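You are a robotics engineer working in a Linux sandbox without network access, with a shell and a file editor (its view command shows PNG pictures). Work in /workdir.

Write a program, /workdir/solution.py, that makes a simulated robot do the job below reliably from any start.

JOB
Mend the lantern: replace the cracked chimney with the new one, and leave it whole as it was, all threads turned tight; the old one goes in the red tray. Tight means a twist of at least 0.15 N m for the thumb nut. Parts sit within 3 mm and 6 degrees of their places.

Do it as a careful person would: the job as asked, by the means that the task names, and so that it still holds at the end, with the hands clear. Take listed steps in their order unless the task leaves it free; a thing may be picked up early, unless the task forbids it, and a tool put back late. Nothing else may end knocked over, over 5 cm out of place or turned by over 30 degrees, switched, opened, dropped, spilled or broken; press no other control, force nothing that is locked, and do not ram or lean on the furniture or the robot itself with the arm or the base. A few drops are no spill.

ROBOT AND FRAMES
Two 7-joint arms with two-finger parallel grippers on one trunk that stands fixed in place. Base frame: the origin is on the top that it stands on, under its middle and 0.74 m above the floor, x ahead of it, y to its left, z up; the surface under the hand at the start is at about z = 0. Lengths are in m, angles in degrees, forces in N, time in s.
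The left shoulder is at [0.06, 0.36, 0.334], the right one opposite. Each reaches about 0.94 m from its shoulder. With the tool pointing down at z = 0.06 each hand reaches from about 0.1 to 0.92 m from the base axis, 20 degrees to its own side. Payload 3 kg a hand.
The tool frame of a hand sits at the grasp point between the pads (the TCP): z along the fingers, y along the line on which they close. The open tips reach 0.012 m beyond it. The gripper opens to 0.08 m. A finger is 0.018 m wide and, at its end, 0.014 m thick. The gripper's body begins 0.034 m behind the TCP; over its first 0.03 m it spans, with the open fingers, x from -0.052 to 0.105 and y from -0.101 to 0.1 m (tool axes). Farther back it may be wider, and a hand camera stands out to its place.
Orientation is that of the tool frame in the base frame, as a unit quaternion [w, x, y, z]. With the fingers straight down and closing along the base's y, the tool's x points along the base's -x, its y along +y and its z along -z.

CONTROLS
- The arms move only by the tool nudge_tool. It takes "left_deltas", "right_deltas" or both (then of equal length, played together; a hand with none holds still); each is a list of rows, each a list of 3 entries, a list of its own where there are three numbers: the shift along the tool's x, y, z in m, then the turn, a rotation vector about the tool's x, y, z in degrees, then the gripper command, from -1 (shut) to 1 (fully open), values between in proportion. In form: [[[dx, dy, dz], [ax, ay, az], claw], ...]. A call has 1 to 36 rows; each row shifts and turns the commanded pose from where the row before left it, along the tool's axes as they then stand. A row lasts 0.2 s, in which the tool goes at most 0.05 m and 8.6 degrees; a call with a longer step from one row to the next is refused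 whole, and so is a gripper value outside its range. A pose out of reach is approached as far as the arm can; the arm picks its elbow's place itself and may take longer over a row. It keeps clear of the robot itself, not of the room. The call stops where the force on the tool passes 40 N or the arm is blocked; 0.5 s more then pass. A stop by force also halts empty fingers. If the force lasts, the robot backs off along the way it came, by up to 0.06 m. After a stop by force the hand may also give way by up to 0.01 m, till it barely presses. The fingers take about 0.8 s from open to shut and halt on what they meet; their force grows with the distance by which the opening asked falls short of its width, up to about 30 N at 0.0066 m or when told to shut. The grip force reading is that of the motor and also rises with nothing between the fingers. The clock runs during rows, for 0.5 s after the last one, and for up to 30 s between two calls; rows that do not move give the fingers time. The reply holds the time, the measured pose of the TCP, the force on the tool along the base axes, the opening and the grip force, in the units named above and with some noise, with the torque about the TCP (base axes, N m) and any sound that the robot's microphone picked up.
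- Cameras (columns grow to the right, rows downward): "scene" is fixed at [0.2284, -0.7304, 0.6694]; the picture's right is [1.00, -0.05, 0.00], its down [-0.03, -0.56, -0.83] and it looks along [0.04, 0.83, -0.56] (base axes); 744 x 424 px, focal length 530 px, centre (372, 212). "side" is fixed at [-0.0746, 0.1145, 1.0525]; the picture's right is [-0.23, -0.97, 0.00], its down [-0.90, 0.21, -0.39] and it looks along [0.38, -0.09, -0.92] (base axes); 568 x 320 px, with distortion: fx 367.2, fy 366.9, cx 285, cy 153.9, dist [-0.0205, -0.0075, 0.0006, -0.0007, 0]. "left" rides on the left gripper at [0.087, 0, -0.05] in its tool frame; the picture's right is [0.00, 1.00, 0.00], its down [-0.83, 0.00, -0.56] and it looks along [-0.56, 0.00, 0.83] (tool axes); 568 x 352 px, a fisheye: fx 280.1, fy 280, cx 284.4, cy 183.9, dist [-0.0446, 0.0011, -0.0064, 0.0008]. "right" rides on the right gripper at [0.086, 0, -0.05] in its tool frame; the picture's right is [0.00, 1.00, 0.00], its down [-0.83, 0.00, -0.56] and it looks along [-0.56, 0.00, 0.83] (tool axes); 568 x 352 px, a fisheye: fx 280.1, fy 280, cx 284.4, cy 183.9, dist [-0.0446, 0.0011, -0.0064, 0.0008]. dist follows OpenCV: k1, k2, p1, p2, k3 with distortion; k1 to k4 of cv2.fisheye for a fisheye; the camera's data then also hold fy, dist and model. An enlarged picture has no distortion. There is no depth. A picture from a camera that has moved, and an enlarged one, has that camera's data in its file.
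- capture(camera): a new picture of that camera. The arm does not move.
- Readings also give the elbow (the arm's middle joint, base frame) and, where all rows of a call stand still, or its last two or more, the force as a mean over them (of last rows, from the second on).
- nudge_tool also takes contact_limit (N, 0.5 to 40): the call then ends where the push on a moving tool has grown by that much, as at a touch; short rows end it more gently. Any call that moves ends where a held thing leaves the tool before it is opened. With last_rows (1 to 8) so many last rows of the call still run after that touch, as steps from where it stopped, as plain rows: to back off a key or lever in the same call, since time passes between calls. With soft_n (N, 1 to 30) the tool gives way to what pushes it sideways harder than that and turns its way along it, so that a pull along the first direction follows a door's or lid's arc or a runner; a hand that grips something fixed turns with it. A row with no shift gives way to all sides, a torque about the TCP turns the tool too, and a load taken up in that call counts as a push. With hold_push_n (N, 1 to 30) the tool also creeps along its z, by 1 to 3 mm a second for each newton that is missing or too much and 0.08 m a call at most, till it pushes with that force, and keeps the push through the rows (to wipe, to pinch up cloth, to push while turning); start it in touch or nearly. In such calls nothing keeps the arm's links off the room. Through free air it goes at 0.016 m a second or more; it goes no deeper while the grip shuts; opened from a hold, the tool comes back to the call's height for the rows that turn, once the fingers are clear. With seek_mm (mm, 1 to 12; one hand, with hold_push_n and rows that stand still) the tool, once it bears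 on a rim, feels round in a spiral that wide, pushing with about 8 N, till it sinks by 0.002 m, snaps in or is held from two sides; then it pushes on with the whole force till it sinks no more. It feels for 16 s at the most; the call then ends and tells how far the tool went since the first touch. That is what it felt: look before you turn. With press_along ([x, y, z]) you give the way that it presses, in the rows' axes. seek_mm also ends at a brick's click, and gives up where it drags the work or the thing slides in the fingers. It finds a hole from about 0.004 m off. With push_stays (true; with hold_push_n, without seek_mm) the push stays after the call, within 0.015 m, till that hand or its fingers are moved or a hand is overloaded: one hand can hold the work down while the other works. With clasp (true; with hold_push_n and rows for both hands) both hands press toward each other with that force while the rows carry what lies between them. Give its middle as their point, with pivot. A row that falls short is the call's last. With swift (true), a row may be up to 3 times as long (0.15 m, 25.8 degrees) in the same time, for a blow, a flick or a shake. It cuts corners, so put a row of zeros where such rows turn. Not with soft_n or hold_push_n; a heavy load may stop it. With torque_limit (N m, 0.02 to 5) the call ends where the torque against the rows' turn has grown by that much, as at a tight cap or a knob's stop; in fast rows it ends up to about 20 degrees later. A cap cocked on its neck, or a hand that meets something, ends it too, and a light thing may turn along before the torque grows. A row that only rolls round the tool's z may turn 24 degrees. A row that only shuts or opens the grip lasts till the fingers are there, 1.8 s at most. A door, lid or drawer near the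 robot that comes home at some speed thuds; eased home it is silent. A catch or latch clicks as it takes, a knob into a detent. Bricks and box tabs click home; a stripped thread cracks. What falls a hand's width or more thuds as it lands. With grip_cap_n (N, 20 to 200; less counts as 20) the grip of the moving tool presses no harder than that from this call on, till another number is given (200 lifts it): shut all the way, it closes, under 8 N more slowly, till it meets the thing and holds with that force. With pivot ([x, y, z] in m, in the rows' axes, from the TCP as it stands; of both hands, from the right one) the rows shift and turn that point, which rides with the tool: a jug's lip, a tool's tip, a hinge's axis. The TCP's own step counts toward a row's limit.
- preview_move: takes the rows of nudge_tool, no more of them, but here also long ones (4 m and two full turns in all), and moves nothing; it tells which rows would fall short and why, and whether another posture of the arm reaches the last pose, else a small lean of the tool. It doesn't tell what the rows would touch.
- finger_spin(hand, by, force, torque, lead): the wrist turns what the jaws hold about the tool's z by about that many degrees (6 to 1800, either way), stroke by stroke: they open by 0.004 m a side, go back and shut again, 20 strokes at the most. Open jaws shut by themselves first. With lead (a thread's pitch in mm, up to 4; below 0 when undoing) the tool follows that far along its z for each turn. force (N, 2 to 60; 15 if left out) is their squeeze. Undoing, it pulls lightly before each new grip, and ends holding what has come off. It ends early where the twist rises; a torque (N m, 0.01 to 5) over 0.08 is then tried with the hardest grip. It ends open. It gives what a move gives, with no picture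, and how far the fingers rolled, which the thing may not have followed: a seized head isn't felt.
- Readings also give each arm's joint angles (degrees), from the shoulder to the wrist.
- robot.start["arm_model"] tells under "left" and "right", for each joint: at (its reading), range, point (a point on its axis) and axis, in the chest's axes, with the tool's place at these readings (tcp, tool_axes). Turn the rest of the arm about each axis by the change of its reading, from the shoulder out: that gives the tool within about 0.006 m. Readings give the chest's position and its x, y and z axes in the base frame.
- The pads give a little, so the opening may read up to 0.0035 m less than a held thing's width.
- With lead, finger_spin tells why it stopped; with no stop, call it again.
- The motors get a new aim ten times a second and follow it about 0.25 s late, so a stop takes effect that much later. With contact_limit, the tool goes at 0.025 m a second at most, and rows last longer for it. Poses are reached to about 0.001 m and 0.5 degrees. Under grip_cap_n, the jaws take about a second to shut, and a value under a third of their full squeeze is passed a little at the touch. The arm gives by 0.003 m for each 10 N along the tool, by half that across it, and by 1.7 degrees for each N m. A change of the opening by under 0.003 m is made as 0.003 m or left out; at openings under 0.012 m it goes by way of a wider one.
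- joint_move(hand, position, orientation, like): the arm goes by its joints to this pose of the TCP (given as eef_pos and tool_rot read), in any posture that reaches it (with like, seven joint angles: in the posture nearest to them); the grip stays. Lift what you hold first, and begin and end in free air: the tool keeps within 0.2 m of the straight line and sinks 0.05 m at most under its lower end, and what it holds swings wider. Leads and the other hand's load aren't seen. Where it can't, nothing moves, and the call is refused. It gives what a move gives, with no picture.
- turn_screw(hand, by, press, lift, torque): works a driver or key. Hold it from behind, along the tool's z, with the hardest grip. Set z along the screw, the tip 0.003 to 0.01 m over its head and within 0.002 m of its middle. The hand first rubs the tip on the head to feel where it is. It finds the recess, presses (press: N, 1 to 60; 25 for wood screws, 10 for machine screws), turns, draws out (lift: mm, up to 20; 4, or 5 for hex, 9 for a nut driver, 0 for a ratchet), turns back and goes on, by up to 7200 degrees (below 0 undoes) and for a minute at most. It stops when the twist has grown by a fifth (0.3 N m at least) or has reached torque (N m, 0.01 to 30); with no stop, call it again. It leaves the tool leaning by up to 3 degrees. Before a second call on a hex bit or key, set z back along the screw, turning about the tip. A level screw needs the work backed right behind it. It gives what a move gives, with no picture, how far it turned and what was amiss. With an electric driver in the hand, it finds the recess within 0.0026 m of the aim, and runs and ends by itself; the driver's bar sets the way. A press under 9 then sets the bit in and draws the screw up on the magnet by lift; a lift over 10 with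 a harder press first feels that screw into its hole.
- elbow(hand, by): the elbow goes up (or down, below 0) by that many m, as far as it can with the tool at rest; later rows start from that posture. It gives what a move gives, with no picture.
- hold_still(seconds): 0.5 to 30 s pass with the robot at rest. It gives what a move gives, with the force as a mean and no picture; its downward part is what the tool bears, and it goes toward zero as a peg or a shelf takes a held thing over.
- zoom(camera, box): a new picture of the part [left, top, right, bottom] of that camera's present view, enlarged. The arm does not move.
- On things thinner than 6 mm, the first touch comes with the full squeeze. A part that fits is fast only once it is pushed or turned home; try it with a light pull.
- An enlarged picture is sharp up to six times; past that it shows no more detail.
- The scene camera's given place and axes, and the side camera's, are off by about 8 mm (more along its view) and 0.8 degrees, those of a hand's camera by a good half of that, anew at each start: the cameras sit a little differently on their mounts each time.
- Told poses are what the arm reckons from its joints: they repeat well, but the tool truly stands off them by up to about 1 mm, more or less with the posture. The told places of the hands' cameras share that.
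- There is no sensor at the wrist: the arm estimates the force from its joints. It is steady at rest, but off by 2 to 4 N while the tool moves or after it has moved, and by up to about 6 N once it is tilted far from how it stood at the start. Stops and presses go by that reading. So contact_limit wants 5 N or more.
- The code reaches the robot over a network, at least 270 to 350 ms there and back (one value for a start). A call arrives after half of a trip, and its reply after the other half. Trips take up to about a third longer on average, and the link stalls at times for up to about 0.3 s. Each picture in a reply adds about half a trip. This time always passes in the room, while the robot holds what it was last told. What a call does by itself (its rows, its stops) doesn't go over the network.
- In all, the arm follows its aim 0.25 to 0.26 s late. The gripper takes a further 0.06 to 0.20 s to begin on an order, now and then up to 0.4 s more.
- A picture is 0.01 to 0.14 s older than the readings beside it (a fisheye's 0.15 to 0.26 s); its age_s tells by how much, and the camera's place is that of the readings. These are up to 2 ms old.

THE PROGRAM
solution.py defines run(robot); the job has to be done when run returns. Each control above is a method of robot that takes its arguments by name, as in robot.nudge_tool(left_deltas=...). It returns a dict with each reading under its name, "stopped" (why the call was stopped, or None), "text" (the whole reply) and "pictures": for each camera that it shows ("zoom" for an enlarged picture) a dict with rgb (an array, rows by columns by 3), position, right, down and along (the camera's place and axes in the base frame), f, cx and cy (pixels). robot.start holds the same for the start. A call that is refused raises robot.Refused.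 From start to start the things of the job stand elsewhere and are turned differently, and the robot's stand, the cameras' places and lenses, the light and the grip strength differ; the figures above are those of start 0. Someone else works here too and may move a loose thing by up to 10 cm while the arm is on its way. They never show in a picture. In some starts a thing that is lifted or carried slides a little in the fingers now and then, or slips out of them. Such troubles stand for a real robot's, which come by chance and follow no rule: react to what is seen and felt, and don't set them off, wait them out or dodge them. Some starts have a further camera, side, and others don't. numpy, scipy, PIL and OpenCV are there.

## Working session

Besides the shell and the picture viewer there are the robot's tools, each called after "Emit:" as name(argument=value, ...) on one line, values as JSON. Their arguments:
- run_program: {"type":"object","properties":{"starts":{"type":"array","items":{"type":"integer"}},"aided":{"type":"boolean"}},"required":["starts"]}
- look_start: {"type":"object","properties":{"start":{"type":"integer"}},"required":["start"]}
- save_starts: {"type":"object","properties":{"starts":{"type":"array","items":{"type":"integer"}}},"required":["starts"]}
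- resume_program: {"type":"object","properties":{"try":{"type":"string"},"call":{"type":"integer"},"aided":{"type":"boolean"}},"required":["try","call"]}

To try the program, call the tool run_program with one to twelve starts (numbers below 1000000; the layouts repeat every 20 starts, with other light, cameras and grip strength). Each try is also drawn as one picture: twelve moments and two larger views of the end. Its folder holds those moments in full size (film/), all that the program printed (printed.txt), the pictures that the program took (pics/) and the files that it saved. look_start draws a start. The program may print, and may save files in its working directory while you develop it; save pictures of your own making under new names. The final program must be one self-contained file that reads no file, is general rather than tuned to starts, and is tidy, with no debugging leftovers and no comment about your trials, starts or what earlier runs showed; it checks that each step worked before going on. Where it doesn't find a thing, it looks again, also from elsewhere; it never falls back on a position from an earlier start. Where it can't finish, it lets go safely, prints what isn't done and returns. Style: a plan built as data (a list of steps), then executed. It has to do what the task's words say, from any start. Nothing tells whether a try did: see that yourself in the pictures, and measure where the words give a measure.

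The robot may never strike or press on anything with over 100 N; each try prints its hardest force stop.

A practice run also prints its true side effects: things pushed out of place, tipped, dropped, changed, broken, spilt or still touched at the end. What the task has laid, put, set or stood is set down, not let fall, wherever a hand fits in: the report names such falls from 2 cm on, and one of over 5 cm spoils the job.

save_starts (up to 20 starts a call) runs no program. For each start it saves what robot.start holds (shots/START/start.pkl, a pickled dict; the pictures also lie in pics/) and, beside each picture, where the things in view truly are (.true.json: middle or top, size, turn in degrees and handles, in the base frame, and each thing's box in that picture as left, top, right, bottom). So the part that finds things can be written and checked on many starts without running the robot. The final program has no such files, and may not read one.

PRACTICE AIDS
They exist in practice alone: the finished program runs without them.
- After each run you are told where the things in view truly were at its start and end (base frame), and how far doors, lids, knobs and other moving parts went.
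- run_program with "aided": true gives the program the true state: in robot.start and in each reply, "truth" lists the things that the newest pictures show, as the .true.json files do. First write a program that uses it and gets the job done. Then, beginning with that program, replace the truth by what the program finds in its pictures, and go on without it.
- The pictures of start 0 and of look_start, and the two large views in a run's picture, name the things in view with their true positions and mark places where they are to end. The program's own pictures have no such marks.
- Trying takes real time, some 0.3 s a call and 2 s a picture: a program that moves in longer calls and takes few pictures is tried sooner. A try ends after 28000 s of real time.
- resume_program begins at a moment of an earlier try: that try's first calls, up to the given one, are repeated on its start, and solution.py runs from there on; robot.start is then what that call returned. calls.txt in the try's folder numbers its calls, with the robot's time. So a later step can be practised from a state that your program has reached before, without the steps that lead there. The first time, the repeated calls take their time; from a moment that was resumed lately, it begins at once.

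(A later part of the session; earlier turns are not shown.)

```bash
cd /workdir && cat src/a_geom.py src/b_view.py src/c_shapes.py
```

```text
import itertools
from collections import namedtuple
from contextlib import suppress
from typing import NamedTuple

import cv2
import numpy as np
from scipy import ndimage
from scipy.spatial.transform import Rotation

MM = 0.001
UP = np.array([0.0, 0.0, 1.0])


class Trouble(Exception):
    """A step did not come out as it should."""


def require(condition, complaint):
    if not condition:
        raise Trouble(complaint)


# ---------------------------------------------------------------- geometry
# A pose is [x, y, z, yaw, pitch, roll] (m, degrees) of the middle of a part's underside.

def pose_at(xy, z, yaw=0.0):
    return np.array([xy[0], xy[1], z, yaw, 0.0, 0.0])


def axes_of(pose):
    return Rotation.from_euler("ZYX", pose[3:], degrees=True).as_matrix()


def placed(pose, points):
    return np.asarray(points) @ axes_of(pose).T + pose[:3]


def tilt_of(pose):
    return np.degrees(np.arccos(np.prod(np.cos(np.radians(pose[4:])))))


def facing(pose, yaw):
    """The pose of a part that looks the same from both ends, taken from the end that is nearer to a yaw."""
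    return pose if abs(wrapped(yaw - pose[3])) < 90 else pose * [1, 1, 1, 1, -1, -1] + [0, 0, 0, 180, 0, 0]


def tool_axes(yaw, tilt=0.0, bank=0.0):
    """A hand's axes.

    Its yaw is the way that its camera faces. Its tilt, about the line on which the fingers close, is 0 when they
    point straight down and grows as they swing toward the camera's side. Its bank is a further turn about them.
    """
    angles = np.stack(np.broadcast_arrays(yaw, 180 + tilt, bank), -1)
    return Rotation.from_euler("ZYZ", angles.reshape(-1, 3), degrees=True).as_matrix().reshape(*angles.shape, 3)


def at(xy, z):
    return np.array([xy[0], xy[1], z], float)


def heading(angle):
    return np.stack([np.cos(np.radians(angle)), np.sin(np.radians(angle)), np.zeros_like(angle)], -1)


def bearing(vector):
    return np.degrees(np.arctan2(vector[..., 1], vector[..., 0]))


def wrapped(angle, period=360.0):
    return (angle + period / 2) % period - period / 2


def apart(a, b):
    return np.hypot(a[..., 0] - b[..., 0], a[..., 1] - b[..., 1])


def ramp(value, low, high):
    return np.clip((value - low) / (high - low), 0.0, 1.0)


# ---------------------------------------------------------------- pictures

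class Camera:
    """A camera as it was told. mount corrects it: a shift (m) and a turn (degrees) in its own axes."""

    def __init__(self, picture, mount=np.zeros(6)):
        self.picture = picture
        self.size = np.array(picture["rgb"].shape[1::-1])
        self.set_mount(mount)

    def set_mount(self, mount):
        told = np.column_stack([self.picture[key] for key in ("right", "down", "along")])
        self.eye = self.picture["position"] + told @ mount[:3]
        self.axes = told @ Rotation.from_rotvec(mount[3:], degrees=True).as_matrix()

    def project(self, points):
        cam = self.picture
        x, y, z = np.moveaxis((points - self.eye) @ self.axes, -1, 0)
        k = cam.get("dist")
        if cam.get("model") == "fisheye":
            r = np.hypot(x, y) + 1e-9
            t = np.minimum(np.arctan2(r, z), 1.4)
            bend = t * (1 + k[0] * t**2 + k[1] * t**4 + k[2] * t**6 + k[3] * t**8) / r
            x, y = x * bend, y * bend
        else:
            x, y = x / np.maximum(z, 1e-3), y / np.maximum(z, 1e-3)
            if k is not None:
                r2 = np.minimum(x * x + y * y, 2.0)
                bend = 1 + k[0] * r2 + k[1] * r2**2 + k[4] * r2**3
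                x, y = x * bend, y * bend
        return np.stack([cam["f"] * x + cam["cx"], cam.get("fy", cam["f"]) * y + cam["cy"]], -1)

    def shows(self, pixels, margin=2.0):
        return np.all((pixels > margin) & (pixels < self.size - 1 - margin), axis=-1)

    def scale(self, point):
        """Pixels to the metre at a point."""
        side = np.cross(point - self.eye, self.axes[:, 1])
        ends = self.project(np.array([point, point + MM * side / np.linalg.norm(side)]))
        return np.linalg.norm(ends[1] - ends[0]) / MM


class View(Camera):
    """A camera with its picture."""

    def __init__(self, picture, mount=np.zeros(6)):
        super().__init__(picture, mount)
        self.log = np.log(picture["rgb"].astype(np.float32) + 12)
        red, green, blue = cv2.split(self.log)
        self.tones = cv2.merge([(red + green + blue) / 3, 1.2 * (red - green), 0.8 * (green - blue)])

    def smooth(self, sigma):
        return cv2.GaussianBlur(self.tones, (0, 0), sigma)

    def grain(self, sigma):
        """Edge directions as (cos 2a, sin 2a), fading where there is no edge."""
        tones = self.smooth(sigma)
        gx, gy = (cv2.Sobel(tones, cv2.CV_32F, *d, scale=sigma / 8) for d in ((1, 0), (0, 1)))
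        xx, yy, xy = (gx * gx).sum(-1), (gy * gy).sum(-1), (gx * gy).sum(-1)
        return cv2.merge([xx - yy, 2 * xy]) / (xx + yy + 0.04**2)[..., None]

    def colour(self, name):
        """How well each pixel fits the named colour, from 0 to 1."""
        red, green, blue = cv2.split(cv2.GaussianBlur(self.log, (0, 0), 0.7))
        warm, yellow = red - green, green - blue
        if name == "green":
            return ramp(-warm, -0.02, 0.1) * ramp(yellow, 0.05, 0.13)
        if name == "red":
            return ramp(warm - yellow, 0.1, 0.3) * ramp(warm, 0.3, 0.45)
        if name == "wood":
            return (ramp(warm, 0.06, 0.13) * ramp(yellow, 0.22, 0.3) * ramp(warm - yellow, 0.1, 0.0)
                    * ramp(yellow, 0.85, 0.7) * ramp(green, 3.9, 4.2))
        if name == "not wood":
            return 1 - self.colour("wood")
        if name == "dark":
            return ramp(red, 4.85, 4.55) * ramp(warm, 0.2, 0.08)
        window = {"pale": 21, "milky": 151, "brass": 45}[name]
        around = np.log(cv2.medianBlur(np.ascontiguousarray(self.picture["rgb"]), window) + np.float32(12))
        if name == "brass":
            return ramp(np.abs(self.log - around).max(-1), 0.08, 0.25) * ramp(yellow, 0.05, 0.15) * ramp(warm, -0.25, -0.12)
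        return ramp(blue - around[..., 2], 0.04, 0.25 if name == "pale" else 0.5)


def sample(image, pixels):
    """Reads an image at a 2-d array of pixel positions."""
    return cv2.remap(image, pixels.astype(np.float32), None, cv2.INTER_LINEAR)


# ---------------------------------------------------------------- outlines of the parts
# An outline takes the camera's place in the part's frame and gives edge points with their directions.

PLATE = (0.072, 0.035, 0.004)   # the hood's plate: half length, half width, thickness
STUD_X = 0.056                  # from the lantern's middle to each stud
NUT_R, NUT_H = 0.012, 0.014
GLASS_R, GLASS_H, RIM_R = 0.0276, 0.123, 0.0015
# Heights in the whole lantern.
GLASS_Z, COLLAR_Z, HOOD_Z, NUT_Z, THREAD_Z, STUD_Z = 0.018, 0.0288, 0.142, 0.146, 0.152, 0.153
# The pose of each part when it lies on its side with its top toward x. The hood then rests on an edge and its ring.
HOOD_LYING = np.array([0.0, 0.0, 0.0334, -90, 0, -115.2])
NUT_LYING = np.array([-NUT_H / 2, 0.0, NUT_R, -90, 0, -90])
GLASS_LYING = np.array([-GLASS_H / 2, 0.0, GLASS_R + RIM_R, -90, 0, -90])


def joined(*curves):
    return np.vstack([c[0] for c in curves]), np.vstack([c[1] for c in curves])


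def kept(curve, keep):
    return curve[0][keep], curve[1][keep]


def line(start, end, count):
    start, end = np.array(start, float), np.array(end, float)
    return np.linspace(start, end, count), np.tile((end - start) / np.linalg.norm(end - start), (count, 1))


def circle(radius, z, count, x=0.0):
    a = (np.arange(count) + 0.5) * 2 * np.pi / count
    return (np.column_stack([x + radius * np.cos(a), radius * np.sin(a), np.full(count, z)]),
            np.column_stack([-np.sin(a), np.cos(a), np.zeros(count)]))


def near_half(curve, eye):
    """The part of a circle on a round body that faces the camera."""
    points = curve[0]
    return kept(curve, ((points - points.mean(0)) * (eye - points))[:, :2].sum(1) > 0)


def rod(curve, radius, eye):
    """The two borders of a round rod that runs along the curve."""
    points, tangents = curve
    across = np.cross(tangents, points - eye)
    across *= radius / (np.linalg.norm(across, axis=1, keepdims=True) + 1e-12)
    return joined((points + across, tangents), (points - across, tangents))


def slab(half_x, half_y, low, high, eye, corner, pitch):
    """A flat box's border: the far edge of each side that faces the camera, and the near edge of the others."""
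    sides = []
    for axis, sign in itertools.product((0, 1), (1, -1)):
        out, run = ((half_x, half_y), (half_y, half_x))[axis]
        z = low if (sign * eye[axis] > out) == (eye[2] > 0) else high
        ends = [np.r_[np.roll([sign * out, s * (run - corner)], axis), z] for s in (-1, 1)]
        sides.append(line(*ends, int(2 * run / pitch)))
    return joined(*sides)


def plate_outline(eye):
    return slab(PLATE[0], PLATE[1], 0.0, PLATE[2], eye, 2 * MM, 2 * MM)


def hood_outline(eye):
    return joined(plate_outline(eye), circle(0.0192, 0.0345, 36), near_half(circle(0.027, PLATE[2], 36), eye))


def hung_outline(eye):
    """A hood in the fingers, which hide its far end."""
    near, whole = np.sign(eye[0]), hood_outline(eye)
    return joined(kept(whole, near * whole[0][:, 0] > -0.04), circle(0.0039, PLATE[2], 36, near * STUD_X))


def stud_outline(eye, x=0.0):
    """A stud's tip and shank, from the nut's seat up."""
    return joined(circle(0.002, STUD_Z - NUT_Z, 24, x), rod(line([x, 0, 1 * MM], [x, 0, 5 * MM], 10), 0.003, eye))


def studs_outline(eye):
    return joined(stud_outline(eye, -STUD_X), stud_outline(eye, STUD_X))


def foot_outline(eye):
    curves = [slab(0.0745, 0.0495, 0.0025, 0.0145, eye, 8 * MM, 4 * MM),
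              circle(0.0361, COLLAR_Z, 60), circle(0.0321, COLLAR_Z, 60)]
    for x in (-STUD_X, STUD_X):
        curves += [circle(0.002, STUD_Z, 12, x), rod(line([x, 0, 0.144], [x, 0, 0.151], 7), 0.003, eye),
                   rod(line([x, 0, 0.11], [x, 0, 0.14], 7), 0.0054, eye)]
    return joined(*curves)


def nut_outline(eye, face=0.01051):
    rim = circle(NUT_R, NUT_H - 1.2 * MM, 96)
    if eye[2] < 1.3 * np.hypot(eye[0], eye[1]):
        sides = rod(line(3 * MM * UP, 12 * MM * UP, 12), NUT_R + 0.15 * MM, eye)
        return joined(circle(face, NUT_H, 96), near_half(rim, eye), sides)
    rim, base = (circle(NUT_R - 0.3 * MM, z, 96) for z in (NUT_H - 1.2 * MM, 0.5 * MM))
    return joined(circle(face, NUT_H, 96), near_half(rim, -eye), near_half(base, eye))


def upturned_outline(eye):
    """A nut with its hole upward."""
    return joined(nut_outline(eye, face=0.0109), circle(0.0032, NUT_H, 96))


def top_rim_outline(eye):
    return rod(circle(GLASS_R, GLASS_H - RIM_R, 72), RIM_R, eye)


def bottom_rim_outline(eye):
    return rod(circle(GLASS_R, RIM_R, 72), RIM_R, eye)


def wheel_outline(eye):
    """A nut from its side: all of the face that shows, and the near half of the other."""
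    faces = [(circle(0.0107, z, 96), shows) for z, shows in ((0.0, eye[2] < 0), (NUT_H, eye[2] > NUT_H))]
    return joined(*(face if shows else near_half(face, eye) for face, shows in faces),
                  rod(line(2 * MM * UP, 12 * MM * UP, 16), NUT_R - 0.3 * MM, eye))


def tube_outline(eye):
    """The outer border of a chimney, from its side."""
    ends = [near_half(circle(GLASS_R + 0.5 * MM, z, 96), -eye if shows else eye)
            for z, shows in ((0.8 * MM, eye[2] < 0), (GLASS_H - 0.8 * MM, eye[2] > GLASS_H))]
    return joined(*ends, rod(line(6 * MM * UP, (GLASS_H - 6 * MM) * UP, 48), GLASS_R + 1.2 * MM, eye))


def laid_over(outline, lying):
    """The outline of a part that lies in the given pose."""
    def turned(eye):
        points, tangents = outline((eye - lying[:3]) @ axes_of(lying))
        return placed(lying, points), tangents @ axes_of(lying).T

    return turned


# cell: the grain of the search for the outline; sure: the least share of it that has to lie on edges.
Shape = namedtuple("Shape", "outline cell sure")
# A flat area of one colour: its height on the part, its signed distance from the border,
# and between which distances there is none of that colour.
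Patch = namedtuple("Patch", "colour z distance around")


class Slack(namedtuple("Slack", "reach rise turn lean", defaults=[0.0, 0.0])):
    """How far a pose may be from its guess: sideways and in height (m), in yaw and in lean (degrees)."""

    def spread(self):
        return np.array([self.reach, self.reach, self.rise, self.turn, self.lean, self.lean])


class Grip(NamedTuple):
    """How a part is held."""
    z: float                         # the TCP's height on it
    opening: float                   # of the fingers, before they close
    width: float                     # and when they have closed
    squeeze: float                   # in N
    shape: Shape = None              # what shows of it in the fingers
    x: float = 0.0                   # how far off its middle the TCP is
    tilts: tuple = (0, -20, 20, 40)  # the hand's tilts that will do, the best first
    righting: float = 0.0            # by how much the hand has to be tilted for it to settle upright


class Kind(NamedTuple):
    """A kind of thing in one posture."""
    shape: Shape
    patches: list
    period: float                         # the turn after which it looks the same; 0 if it is round
    radius: float                         # the room that it takes up
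    bulk: list                            # boxes that hold it: half length, half width, height
    slack: Slack = Slack(0.012, 0.012)    # how far its pose may be from what its patches show
    grip: Grip = None
    lying: np.ndarray = np.zeros(6)       # the pose of the upright part in this posture


def box_patch(colour, z, half_x, half_y, gap=2.5 * MM):
    return Patch(colour, z, lambda u, v: np.maximum(abs(u) - half_x, abs(v) - half_y), (gap, gap + 0.0135))


def ring_patch(colour, z, radius, half_width, margin):
    return Patch(colour, z, lambda u, v: abs(np.hypot(u, v) - radius) - half_width, (2.5 * MM, margin))


HOOD_SHAPE = Shape(hood_outline, 2 * MM, 0.47)
NUT_SHAPE = Shape(nut_outline, 0.7 * MM, 0.55)
STUD_SHAPE = Shape(stud_outline, 0.5 * MM, 0.55)
STUDS_SHAPE = Shape(studs_outline, 0.6 * MM, 0.5)

HOOD = Kind(HOOD_SHAPE, [box_patch("green", PLATE[2], *PLATE[:2])], 180, 0.08, [PLATE, (0.02, 0.02, 0.074)],
            Slack(0.012, 0.012, 8, 6), Grip(0.065, 0.024, 0.0038, 200, Shape(hung_outline, 2 * MM, 0.3)))
LYING_HOOD = Kind(Shape(laid_over(plate_outline, HOOD_LYING), 2 * MM, 0.62), [box_patch("green", 0.033, 0.014, PLATE[0], 0.026)],
                  360, 0.08, [(0.035, PLATE[0], 0.066)], Slack(0.03, 0.006, 10, 4),
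                  Grip(0.0165, 0.06, 0.034, 200, x=0.0507, tilts=(35, 45, 25), righting=75), HOOD_LYING)
LANTERN = HOOD._replace(patches=[*HOOD.patches, box_patch("not wood", 0.01 - HOOD_Z, 0.075, 0.05)])
FOOT = Kind(Shape(foot_outline, 2 * MM, 0.25), [box_patch(colour, 0.012, 0.075, 0.05) for colour in ("dark", "not wood")],
            180, 0.08, [(0.075, 0.05, COLLAR_Z), (STUD_X + 0.006, 0.006, STUD_Z)], Slack(0.012, 0.012, 8))
NUT = Kind(NUT_SHAPE, [ring_patch("brass", 0.012, 0.0, NUT_R, 0.012)], 0, NUT_R, [(NUT_R, NUT_R, NUT_H)],
           grip=Grip(0.015, 0.032, 0.0227, 200, NUT_SHAPE))
LEANING_NUT = NUT._replace(shape=Shape(nut_outline, 1.2 * MM, 0.65), slack=Slack(0.012, 0.012, lean=24))
UPTURNED_NUT = NUT._replace(shape=Shape(upturned_outline, 0.7 * MM, 0.5))
NUT_ON_EDGE = NUT._replace(shape=Shape(laid_over(wheel_outline, NUT_LYING), 1.2 * MM, 0.58), period=180,
                           slack=Slack(0.012, 0.012, 90), grip=NUT.grip._replace(righting=40), lying=NUT_LYING)
CHIMNEY = Kind(Shape(top_rim_outline, 1.2 * MM, 0.3),
               [ring_patch("pale", z, GLASS_R, 0.002, 0.008) for z in (GLASS_H - RIM_R,) * 2 + (RIM_R,)],
               0, 0.03, [(0.028, 0.028, GLASS_H)], grip=Grip(0.109, 0.08, 0.0573, 23, Shape(bottom_rim_outline, 1.2 * MM, 0.3)))
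LYING_CHIMNEY = Kind(Shape(laid_over(tube_outline, GLASS_LYING), 1.5 * MM, 0.4), [box_patch("milky", 0.03, GLASS_H / 2 + 0.003, 0.029)],
                     180, 0.065, [(GLASS_H / 2, 0.03, 0.06)], Slack(0.012, 0.012, 8, 12),
                     CHIMNEY.grip._replace(x=GLASS_H / 2 - 0.015, z=0.0336, tilts=(35, 45, 22), righting=90), GLASS_LYING)
TRAY = Kind(None, [box_patch("red", 0.02, 0.085, 0.085)], 90, 0.03, [])
```

```bash
cd /workdir && cat src/d_fit.py src/e_table.py
```

```text
# ---------------------------------------------------------------- fitting outlines

Match = namedtuple("Match", "view points pixels normals weights scale")
Fit = namedtuple("Fit", "pose quality match")


def outline_in(view, shape, pose):
    """The shape's outline as this camera sees it: points on the part, their pixels and normals."""
    points, tangents = shape.outline((view.eye - pose[:3]) @ axes_of(pose))
    pixels = view.project(placed(pose, points))
    along = view.project(placed(pose, points + 0.1 * MM * tangents)) - pixels
    along /= np.linalg.norm(along, axis=1, keepdims=True) + 1e-12
    return points, pixels, along[:, ::-1] * [1, -1]


def search(view, shape, pose, slack):
    """The pose on a grid around the given one whose outline best follows the edges."""
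    def steps(span, step):
        count = int(span / step + 0.4)
        return np.arange(-count, count + 1) * step

    def agreement(turned):
        points, _, normals = outline_in(view, shape, turned)
        nx, ny = normals[::2].T
        seen = sample(grain, view.project(placed(turned, points[::2]) + shifts[:, None]))
        return (seen[..., 0] * (nx * nx - ny * ny) + seen[..., 1] * 2 * nx * ny).mean(1)

    grain = view.grain(max(1.0, 0.5 * shape.cell * view.scale(pose[:3])))
    outline = outline_in(view, shape, pose)[0]
    ray = view.eye - placed(pose, outline.mean(0))
    sideways, leans = steps(slack.reach, shape.cell), steps(slack.lean, 12)
    shifts = np.array(list(itertools.product(sideways, sideways, steps(slack.rise, 3 * shape.cell))))
    shifts = shifts @ np.array([[1, 0, 0], [0, 1, 0], ray / ray[2]])
    yaws = steps(slack.turn, np.degrees(shape.cell / np.abs(outline[:, :2]).max()))
    turns = [pose + [0, 0, 0, *angles] for angles in itertools.product(yaws, leans, leans)]
    scores = np.array([agreement(turned) for turned in turns])
    best_turn, best_shift = np.unravel_index(scores.argmax(), scores.shape)
    return turns[best_turn] + np.r_[shifts[best_shift], 0, 0, 0]


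def match_edges(view, shape, pose, reach):
    """Pairs each point of the outline with the clearest edge within reach of it."""
    points, pixels, normals = outline_in(view, shape, pose)
    scale = view.scale(placed(pose, points.mean(0)))
    step = max(reach * scale / 5, 0.6)
    offsets = np.arange(-7, 8) * step
    tones = sample(view.smooth(max(0.8, step)), pixels[:, None] + offsets[:, None] * normals[:, None])
    edge = np.linalg.norm(tones[:, 2:] - tones[:, :-2], axis=-1)
    before, here, after = edge[:, :-2], edge[:, 1:-1], edge[:, 2:]
    merit = here * ((here >= before) & (here > after)) * np.exp(-0.5 * (np.arange(-5, 6) / 3.0) ** 2)
    pick = np.arange(len(points)), merit.argmax(1)
    fine = 0.5 * (before[pick] - after[pick]) / np.minimum(before[pick] - 2 * here[pick] + after[pick], -1e-6)
    found = pixels + ((pick[1] - 5 + np.clip(fine, -1, 1)) * step)[:, None] * normals
    weights = ramp(here[pick], 0.02, 0.12) * (merit[pick] > 0) * view.shows(pixels, 7 * step)
    return Match(view, points, found, normals, weights, scale)


def misfits(matches, pose):
    """How far (m) each matched edge lies from the outline."""
    return np.concatenate([((m.view.project(placed(pose, m.points)) - m.pixels) * m.normals).sum(1) / m.scale
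                           for m in matches])


def least_squares(residuals, weights, guess, prior, spread, tolerances):
    """Robust Gauss-Newton; each unknown is held to its prior by its spread, or fixed if that is 0."""
    free = np.flatnonzero(spread)
    x = np.array(guess, float)
    for tolerance in tolerances:
        r = residuals(x)
        slopes = np.column_stack([(residuals(x + 1e-3 * spread * (np.arange(len(x)) == i)) - r) / 1e-3 for i in free])
        w = weights / (1 + (r / tolerance) ** 2) ** 2 / max(2 * tolerance, 0.4 * MM) ** 2
        normal = slopes.T @ (slopes * w[:, None]) + np.eye(len(free))
        x[free] -= spread[free] * np.linalg.solve(normal, slopes.T @ (w * r) + (x - prior)[free] / spread[free])
    return x


def quality_of(match, pose):
    """The share of the outline that lies on an edge, for the direction in which it is least."""
    on_edge = match.weights * (np.abs(misfits([match], pose)) < max(0.35 * MM, 0.8 / match.scale))
    counted = match.normals * np.where(match.view.shows(match.pixels), 1.0, 0.5)[:, None]
    ratio = np.linalg.solve(counted.T @ counted, match.normals.T @ (match.normals * on_edge[:, None]))
    return np.linalg.eigvals(ratio).real.min()


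def measure(view, shape, guess, slack):
    """Draws the shape's outline onto the edges of a view, looking less far each round."""
    pose = prior = search(view, shape, guess, slack)
    lean = min(slack.lean, 6)
    for reach in np.geomspace((1.5 + 0.3 * lean) * shape.cell, 0.7 * MM, 4 + int(lean / 2)):
        match = match_edges(view, shape, pose, reach)
        pose = least_squares(lambda p: misfits([match], p), match.weights, pose, prior, slack.spread(),
                             [0.8 * reach, 0.5 * reach, 0.5 * reach])
    return Fit(pose, quality_of(match, pose), match)


def agreed(fits, slack):
    """The pose that best suits the fits to several views."""
    matches = [fit.match for fit in fits]
    weights = np.concatenate([fit.match.weights * (abs(misfits([fit.match], fit.pose)) < 0.5 * MM) for fit in fits])
    return least_squares(lambda p: misfits(matches, p), weights, fits[0].pose, fits[0].pose, 4 * slack.spread(), [2 * MM] * 2)


def fit_mount(matches, pose, mount):
    """The camera's true place on the hand, from several views of a part that stood level at a known height."""
    def residuals(x):
        for m in matches:
            m.view.set_mount(x[6:])
        return misfits(matches, x[:6])

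    spread = np.array([0.05, 0.05, 0.7 * MM, 10, 0.15, 0.15, 6 * MM, 6 * MM, 6 * MM, 0.7, 0.7, 0.7])
    weights = np.concatenate([m.weights for m in matches])
    x = least_squares(residuals, weights, np.r_[pose, mount], np.r_[pose, np.zeros(6)], spread,
                      np.array([20, 5, 2, 1, 0.5, 0.4, 0.4, 0.4]) * MM)
    residuals(x)
    return x[:6], x[6:]


# ---------------------------------------------------------------- searching by colour

def flattened(view, image, xs, ys, z):
    """The image as it falls on the level plane at height z; 0 where the picture ends."""
    points = np.stack(np.broadcast_arrays(xs[:, None], ys[None], z), -1)
    pixels = view.project(points)
    return sample(image, pixels) * view.shows(pixels)


def stencil(patch, yaw, cell):
    """Weights that give 1 on the patch's colour with none of it around, and 0 on an even area."""
    span = np.arange(-int(0.145 / cell), int(0.145 / cell) + 1) * cell
    c, s, _ = heading(yaw)
    distance = patch.distance(c * span[:, None] + s * span, c * span - s * span[:, None])
    inside = ramp(distance, cell / 2, -cell / 2)
    around = (distance > patch.around[0]) * (distance < patch.around[1])
    return (inside / inside.sum() - around / around.sum()).astype(np.float32)


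def scan(views, kind, z, middle, reach, count=6):
    """The likeliest poses of a kind of thing that stands at height z within reach of the middle."""
    cell = 2.5 * MM
    xs, ys = (np.arange(c - r - 0.1, c + r + 0.1, cell) for c, r in zip(middle[:2], np.broadcast_to(reach, 2)))
    yaws = np.arange(0, np.clip(kind.period, 1, 180), 10)
    stencils = [[stencil(patch, yaw, cell) for patch in kind.patches] for yaw in yaws]
    scores = []
    for view in views:
        flats = [flattened(view, view.colour(p.colour), xs, ys, z + p.z) for p in kind.patches]
        scores.append([np.mean([cv2.filter2D(f, -1, s, borderType=cv2.BORDER_CONSTANT)
                                for f, s in zip(flats, turned)], 0) for turned in stencils])
    scores = np.clip(scores, 0, None)
    if len(views) > 1:
        scores = ndimage.maximum_filter(scores, (1, 1, 7, 7)) + 0.2 * scores
    scores = scores.mean(0)
    border = int(0.1 / cell)
    open_to = np.pad(np.ones((len(xs) - 2 * border, len(ys) - 2 * border), bool), border)
    found = []
    for _ in range(count):
        k, i, j = np.unravel_index((scores * open_to).argmax(), scores.shape)
        found.append((pose_at((xs[i], ys[j]), z, yaws[k]), scores[k, i, j]))
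        open_to &= np.hypot(xs[:, None] - xs[i], ys - ys[j]) > min(2 * kind.radius, 0.05)
    return found


# ---------------------------------------------------------------- room on the table

TALL_Z = 0.27   # the most that anything on the table stands up
# The gripper, its camera and the wrist as balls in the tool's frame: x, y, z, radius.
HAND = np.array([[0, -0.07, -0.067, 0.033], [0, 0.07, -0.067, 0.033], [0, 0, -0.078, 0.045], [0.078, 0, -0.06, 0.028],
                 [0, 0, -0.15, 0.06], [0, 0, -0.21, 0.06]])
# The forearm as balls, from the wrist: how far toward the shoulder, how far up, radius.
FOREARM = np.array([[0.09, 0.0, 0.06], [0.17, 0.04, 0.06]])


class Table:
    """A map of the table: where a camera sees the wood, nothing stands in its line of sight.

    The things that the job moves about are passed to its methods as others.
    """

    CELL = 0.01
    XS, YS = np.arange(-0.1, 1.0, CELL), np.arange(-0.8, 0.8, CELL)

    def __init__(self, views):
        def shown(z, *colours):
            flats = [flattened(view, view.colour(colour), self.XS, self.YS, z) for view in views for colour in colours]
            return ndimage.binary_opening(np.max(flats, 0) > 0.5, iterations=2)

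        def distance_from(cells):
            return ndimage.distance_transform_edt(~cells) * self.CELL

        bare = shown(0.0, "wood")
        hidden = ~bare & ~shown(0.09, "wood", "red")
        solid = ndimage.binary_propagation(ndimage.binary_erosion(hidden, iterations=5, border_value=1), mask=hidden)
        overhanging = ~shown(0.18, "wood", "red") & (distance_from(solid) < 0.06)
        self.from_edge, self.from_tall = distance_from(~bare), distance_from(solid | overhanging)
        self.cells = np.stack(np.broadcast_arrays(self.XS[:, None], self.YS, 0.0), -1)

    def give_up(self, spot):
        """Marks a spot that turned out not to be bare."""
        self.from_edge = np.minimum(self.from_edge, apart(self.cells, spot) - 0.03)

    def room(self, points, others=(), radius=0.0):
        """The gap between balls at the points and the nearest thing in their way."""
        def gap(aside, height):
            return np.maximum(aside, points[..., 2] - height) - radius

        index = np.moveaxis(points - self.cells[0, 0], -1, 0)[:2] / self.CELL
        gaps = [gap(ndimage.map_coordinates(self.from_tall, index, order=1), TALL_Z)]
        for thing in others:
            u, v, _ = np.moveaxis(abs((points - thing.pose[:3]) @ axes_of(pose_at(thing.pose, 0.0, thing.pose[3]))), -1, 0)
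            gaps += [gap(np.hypot(np.maximum(u - half_x, 0), np.maximum(v - half_y, 0)), thing.pose[2] + height)
                     for half_x, half_y, height in thing.kind.bulk]
        return np.min(gaps, 0)

    def room_along(self, start, end):
        return self.room(np.linspace(at(start, 0.0), at(end, 0.0), 20)).min()

    def hand_room(self, arm, tcps, axes, others):
        """The gap that is left around the gripper, the wrist and the forearm."""
        hand = tcps[..., None, :] + HAND[:, :3] @ np.swapaxes(axes, -1, -2)
        wrist = hand[..., -1:, :]
        back = heading(bearing(arm.shoulder - wrist))
        forearm = wrist + FOREARM[:, :1] * back + FOREARM[:, 1:2] * UP
        return self.room(np.concatenate([hand, forearm], -2), others, np.r_[HAND[:, 3], FOREARM[:, 2]]).min(-1)

    def free_spots(self, arm, thing, others, near, taker=None, tilt=0.0):
        """Bare spots with room for a thing and the arm, where the taker can get at it as well; the best first.

        Gives for each the room to spare, the spot and the hand's yaw.
        """
        taker, radius = taker or arm, thing.kind.radius
        reaches = [apart(self.cells, each.shoulder) for each in (arm, taker)]
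        limit = np.min([self.from_edge - radius - 0.03, self.cells[..., 0] - 0.18,
                        *(np.minimum(reach - 0.31, 0.73 - reach) for reach in reaches),
                        *(self.cells[..., 1] * each.side + 0.22 for each in (arm, taker)),
                        *(apart(self.cells, other.pose) - other.kind.radius - radius - 0.05 for other in others)], 0)
        fair = limit > min(limit.max(), 0.05) - 0.07
        turns = np.arange(-90, 91, 15)[:, None]
        cells, yaws = self.cells[fair], arm.easy_yaw(self.cells[fair]) + turns
        tcps = cells + thing.kinds[0].grip.z * UP
        spare = np.minimum(limit[fair], self.hand_room(arm, tcps, tool_axes(yaws, tilt), others))
        merit = np.minimum(spare, 0.05) - 0.03 * apart(cells, near) - 5e-5 * abs(turns)
        for _ in range(15):
            turn, cell = np.unravel_index(merit.argmax(), merit.shape)
            yield spare[turn, cell], cells[cell], yaws[turn, cell]
            merit = merit - (apart(cells, cells[cell]) < 0.08) * (abs(turns - turns[turn]) < 40)
```

```bash
cd /workdir && cat src/f_arm.py
```

```text
# ---------------------------------------------------------------- the arms

SIDES = {"left": 1, "right": -1}
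CLEAR_Z = 0.29   # above everything on the table
TIPS = 0.012     # how far the finger tips reach below the TCP


def claw_for(opening):
    return round(opening / 0.04 - 1, 3)


def pause(claw, count=1):
    return [[[0, 0, 0], [0, 0, 0], claw]] * count


def roll(by, count, claw, lead=0.0):
    """Rows that roll the tool clockwise, seen from above, and lower it by lead on the way."""
    turn = [0, 0, round(by / count, 1)]
    return [[[0, 0, lead], turn, claw]] + [[[0, 0, 0], turn, claw]] * (count - 1)


def row_to(position, axes, target, wanted, claw):
    turn = Rotation.from_matrix(axes.T @ wanted).as_rotvec(degrees=True)
    return [((target - position) @ axes).round(4).tolist(), turn.round(1).tolist(), claw]


def after(position, axes, row, pivot=(0, 0, 0)):
    turned = axes @ Rotation.from_rotvec(row[1], degrees=True).as_matrix()
    return position + axes @ row[0] + (axes - turned) @ pivot, turned


class Arm:
    """One arm with its gripper and camera. Its yaw is counted on without wrapping."""

    def __init__(self, robot, hand):
        self.robot, self.hand, self.side = robot, hand, SIDES[hand]
        self.shoulder = np.array([0.06, 0.36 * self.side, 0.334])
        self.yaw, self.tilt, self.bank, self.claw = 0.0, 0.0, 0.0, 1.0
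        self.read(robot.start)
        self.aim_where_it_is()
        self.first_picture = robot.start["pictures"][hand], self.tcp, self.axes
        self.mount = np.zeros(6)
        self.table = None
        self.misses = []     # the places, yaws and tilts that the hand did not get to
        self.wound = False   # whether the joints may have ended up in a bad posture
        self.load = None     # the thing in the fingers
        self.hold = None     # its place and axes in the tool's frame

    def read(self, reply):
        w, x, y, z = reply[self.hand + "_tool_rot"]
        self.tcp, self.axes = np.array(reply[self.hand + "_eef_pos"]), Rotation.from_quat([x, y, z, w]).as_matrix()
        self.opening, self.force = reply[self.hand + "_finger_gap"], np.array(reply[self.hand + "_ft_force"])
        self.twist = reply[self.hand + "_wrist_torque"][2]

    def axes_at(self, yaw):
        return tool_axes(yaw, self.tilt, self.bank)

    def yaw_of(self, axes):
        return self.yaw + wrapped(bearing(axes[:, 1]) - 90 - self.yaw)

    def aim_where_it_is(self):
        self.aim, self.aim_axes, self.yaw = self.tcp, self.axes, self.yaw_of(self.axes)

    def easy_yaw(self, place):
        """The yaw at which the wrist is in the middle of its range."""
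        return bearing(place[..., :3] - self.shoulder) - 45 * self.side

    def yaw_at(self, place, yaw):
        """The same yaw, within the wrist's range."""
        return self.easy_yaw(place) + wrapped(yaw - self.easy_yaw(place))

    def strain(self, place):
        """0 for a place on the table that is easy to get at, 1 or more for one that the hand will hardly reach."""
        reach, across = apart(place, self.shoulder), -place[1] * self.side
        return ramp(reach, 0.33, 0.27) + ramp(reach, 0.75, 0.85) + ramp(across, 0.15, 0.35) + 0.4 * len(self.missed(place))

    def missed(self, place):
        """The yaws and tilts at which the hand has failed to get to a place."""
        return [(yaw, tilt) for miss, yaw, tilt in self.misses if apart(miss, place) < 0.04]

    def require_at(self, target, yaw, within, why):
        if np.linalg.norm(self.tcp - target) > within:
            self.misses.append((target, yaw, self.tilt))
            raise Trouble(f"the {self.hand} hand does not get to its place: {why}")

    def within_reach(self, place, z):
        """The point over a place at height z, or as high as the arm gets there."""
        out = apart(place, self.shoulder) - 0.088
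        return at(place, min(z, self.shoulder[2] - 0.21 + np.sqrt(max(0.705**2 - out**2, 0.03))))

    def reaches(self, target, yaw, tilt):
        """Whether the hand gets to a point if it rises, crosses to above it, tilts there and goes down."""
        up, over = (self.within_reach(place, self.clear_z(target)) for place in (self.aim, target))
        legs = np.array([[*self.aim, self.yaw, self.tilt], [*up, self.yaw, self.tilt],
                         [*over, yaw, self.tilt], [*over, yaw, tilt], [*target, yaw, tilt]])
        rows, position, axes = [], self.aim, self.aim_axes
        for point in np.vstack([np.linspace(start, end, 4)[1:] for start, end in zip(legs, legs[1:])]):
            rows.append(row_to(position, axes, point[:3], tool_axes(*point[3:]), self.claw))
            position, axes = after(position, axes, rows[-1])
        text = self.robot.preview_move(**{self.hand + "_deltas": rows})["text"]
        return str(len(rows)) not in text.partition("fall short")[2].partition("(")[0]

    # Moving

    def play(self, rows, **options):
        """Runs the rows; gives the reason if they were stopped."""
        for first in range(0, len(rows), 36):
            batch = rows[first:first + 36]
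            reply = self.robot.nudge_tool(**{self.hand + "_deltas": batch}, **options)
            self.read(reply)
            self.claw = batch[-1][2]
            if reply["stopped"]:
                self.aim_where_it_is()
                return reply["stopped"]
            for row in batch:
                self.aim, self.aim_axes = after(self.aim, self.aim_axes, row, options.get("pivot", (0, 0, 0)))
                self.yaw = self.yaw_of(self.aim_axes)
            if "out of reach" in reply["text"]:
                self.wound = True
                self.aim_where_it_is()
        return None

    def do(self, rows, **options):
        stop = self.play(rows, **options)
        require(stop is None, f"the {self.hand} arm was stopped: {stop}")

    def rows_to(self, target, yaw, step):
        lean = Rotation.from_matrix(self.axes_at(self.yaw).T @ self.aim_axes).as_rotvec(degrees=True)
        count = int(max(np.linalg.norm(target - self.aim) / step, (abs(yaw - self.yaw) + np.linalg.norm(lean)) / 8)) + 1
        rows, position, axes = [], self.aim, self.aim_axes
        for share in np.arange(1, count + 1) / count:
            wanted = (self.axes_at(self.yaw + share * (yaw - self.yaw))
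                      @ Rotation.from_rotvec((1 - share) * lean, degrees=True).as_matrix())
            rows.append(row_to(position, axes, self.aim + share * (target - self.aim), wanted, self.claw))
            position, axes = after(position, axes, rows[-1])
        return rows

    def go(self, target, yaw=None, step=None):
        yaw = self.yaw if yaw is None else yaw
        self.do(self.rows_to(target, yaw, step or (0.02 if self.load else 0.04)))
        self.require_at(target, yaw, 0.04, "out of reach")

    def set_tilt(self, tilt, bank=0.0):
        if (tilt, bank) != (self.tilt, self.bank):
            self.tilt, self.bank, self.wound = tilt, bank, True
            self.go(self.aim)

    def unwind(self):
        """Takes the empty hand up and upright; where it can, by its joints back to the posture that it began in."""
        if self.wound and not self.load:
            self.play(self.rows_to(self.within_reach(self.aim, 0.4), self.yaw, 0.04))
            start = {key: list(self.robot.start[f"{self.hand}_{reading}"]) for key, reading in
                     (("position", "eef_pos"), ("orientation", "tool_rot"), ("like", "joint angles"))}
            try:
                self.read(self.robot.joint_move(hand=self.hand, **start))
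            except self.robot.Refused:
                self.set_tilt(0.0)
                return
            self.yaw, self.tilt, self.bank, self.wound = 0.0, 0.0, 0.0, False
            self.aim_where_it_is()

    def turn(self, by):
        """Rolls the hand clockwise, seen from above."""
        self.do(roll(by, int(abs(by) / 23) + 1, self.claw))

    def turn_aside(self):
        """Rolls the hand by a quarter turn, the way that is easier on the wrist."""
        self.turn(np.copysign(90, self.yaw - self.easy_yaw(self.aim)))

    def settle(self, target, yaw=None, within=0.6 * MM):
        """Brings the TCP, or the load's underside, to a point close by, against the friction in the joints."""
        yaw, force = self.yaw if yaw is None else yaw, self.force
        for count in range(7):
            miss, twist = target - self.tip(), yaw - self.yaw_of(self.axes)
            if np.linalg.norm(miss * [1, 1, 0.4]) < within * (1 + 0.1 * count) and abs(twist) < 0.7:
                return
            require(np.linalg.norm(self.force - force) < 9, f"something is in the {self.hand} hand's way")
            gain = 1.0 if np.linalg.norm(miss) > 2 * MM else 0.6
            self.go(self.aim + gain * miss, yaw if abs(twist) >= 0.7 else self.yaw, step=0.01)
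        self.require_at(target + self.tcp - self.tip(), yaw, within + 1.5 * MM, "it does not settle")

    def clear_z(self, place):
        """The height at which the hand passes over everything from here to a place, and its load does."""
        near_tall = self.load and self.table.room_along(self.aim, place) < self.load.kind.radius + 0.04
        return CLEAR_Z + max(self.hang() if near_tall else 0.0, TIPS)

    def rise(self, z=0.0):
        target = self.within_reach(self.aim, max(z, self.clear_z(self.aim)))
        if target[2] > self.aim[2] + MM:
            self.go(target)

    def travel(self, place, yaw, z=0.0):
        """Rises and crosses to a place."""
        if self.tilt:
            self.unwind()
        self.rise(self.clear_z(place))
        target, yaw = self.within_reach(place, max(z, self.clear_z(place))), self.yaw_at(place, yaw)
        if np.linalg.norm(target - self.aim) > 3 * MM or abs(yaw - self.yaw) > 1:
            self.go(target, yaw)

    def go_home(self):
        self.travel(np.array([0.36, 0.5 * self.side, 0.0]), -70 * self.side, 0.45)

    def approach(self, target):
        """Goes to a point slowly, and ends softly at anything in the way."""
        force = self.force
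        stop = self.play(self.rows_to(target, self.yaw, 0.01), contact_limit=9)
        if stop and np.linalg.norm(self.force - force) < 6:
            self.check_load()
            stop = self.play(self.rows_to(target, self.yaw, 0.01), contact_limit=9)
        self.check_load()
        self.require_at(target, self.yaw, (5 if stop else 8) * MM, stop or "out of reach")

    def descend(self, z):
        self.approach(at(self.aim, z))

    def touch_down(self, z):
        """Lowers the load till it rests, which should be with its underside at z; gives the height where it did."""
        target = at(self.aim, z + self.hang() - 0.05)
        require(self.play(self.rows_to(target, self.yaw, 2 * MM), contact_limit=5), "nothing bears the load")
        self.check_load()
        return self.tip()[2]

    def feel_in(self):
        """Presses lightly and feels round with a load that may bear on a rim, till it has sunk into place."""
        self.play(pause(self.claw, 2), hold_push_n=5, seek_mm=3)
        self.aim_where_it_is()

    # Holding

    def open(self, opening):
        self.load = None
        if self.claw != claw_for(opening):
            self.do(pause(claw_for(opening)))

    def shut_on(self, thing):
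        self.do(pause(-1), grip_cap_n=thing.kind.grip.squeeze)
        require(self.is_on(thing), f"the fingers did not close on the {thing.name}")
        self.load = thing
        self.note_load(placed(thing.pose, thing.kind.lying[:3]), axes_of(thing.pose) @ axes_of(thing.kind.lying))

    def is_on(self, thing):
        return abs(self.opening - thing.kind.grip.width) < 1.5 * MM + 0.04 * thing.kind.grip.width

    def check_load(self):
        if self.load:
            require(self.is_on(self.load), f"the {self.load.name} has left the fingers")

    def note_load(self, position, axes):
        self.hold = (position - self.tcp) @ self.axes, self.axes.T @ axes

    def tip(self):
        """The middle of the load's underside, or else the TCP."""
        return self.tcp + self.axes @ self.hold[0] if self.load else self.tcp

    def hang(self):
        return self.tcp[2] - self.tip()[2]

    def load_pose(self):
        return np.r_[self.tip(), Rotation.from_matrix(self.axes @ self.hold[1]).as_euler("ZYX", degrees=True)]

    def tcp_for(self, place, yaw):
        """Where the TCP has to be, at this yaw, for the load's underside to be at a place."""
        return place[:3] - self.axes_at(yaw) @ self.hold[0]

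    # Looking

    def look(self):
        return View(self.robot.capture(camera=self.hand)["pictures"][self.hand], self.mount)

    def camera(self):
        picture, tcp, axes = self.first_picture
        turn = self.axes @ axes.T
        moved = {key: turn @ picture[key] for key in ("right", "down", "along")}
        return Camera({**picture, **moved, "position": self.tcp + turn @ (picture["position"] - tcp)}, self.mount)

    def zoom(self, shape, pose, margin):
        """An enlarged view of where the shape should be, with a margin (m) around it."""
        camera = self.camera()
        pixels = outline_in(camera, shape, pose)[1]
        half = np.ptp(pixels, axis=0).max() / 2 + margin * camera.scale(pose[:3])
        half = int(np.clip(half, 50, camera.size.min() / 2 - 1))
        x, y = np.clip((pixels.min(0) + pixels.max(0)) / 2, half, camera.size - half).astype(int).tolist()
        reply = self.robot.zoom(camera=self.hand, box=[x - half, y - half, x + half, y + half])
        return View(reply["pictures"]["zoom"], self.mount)
```

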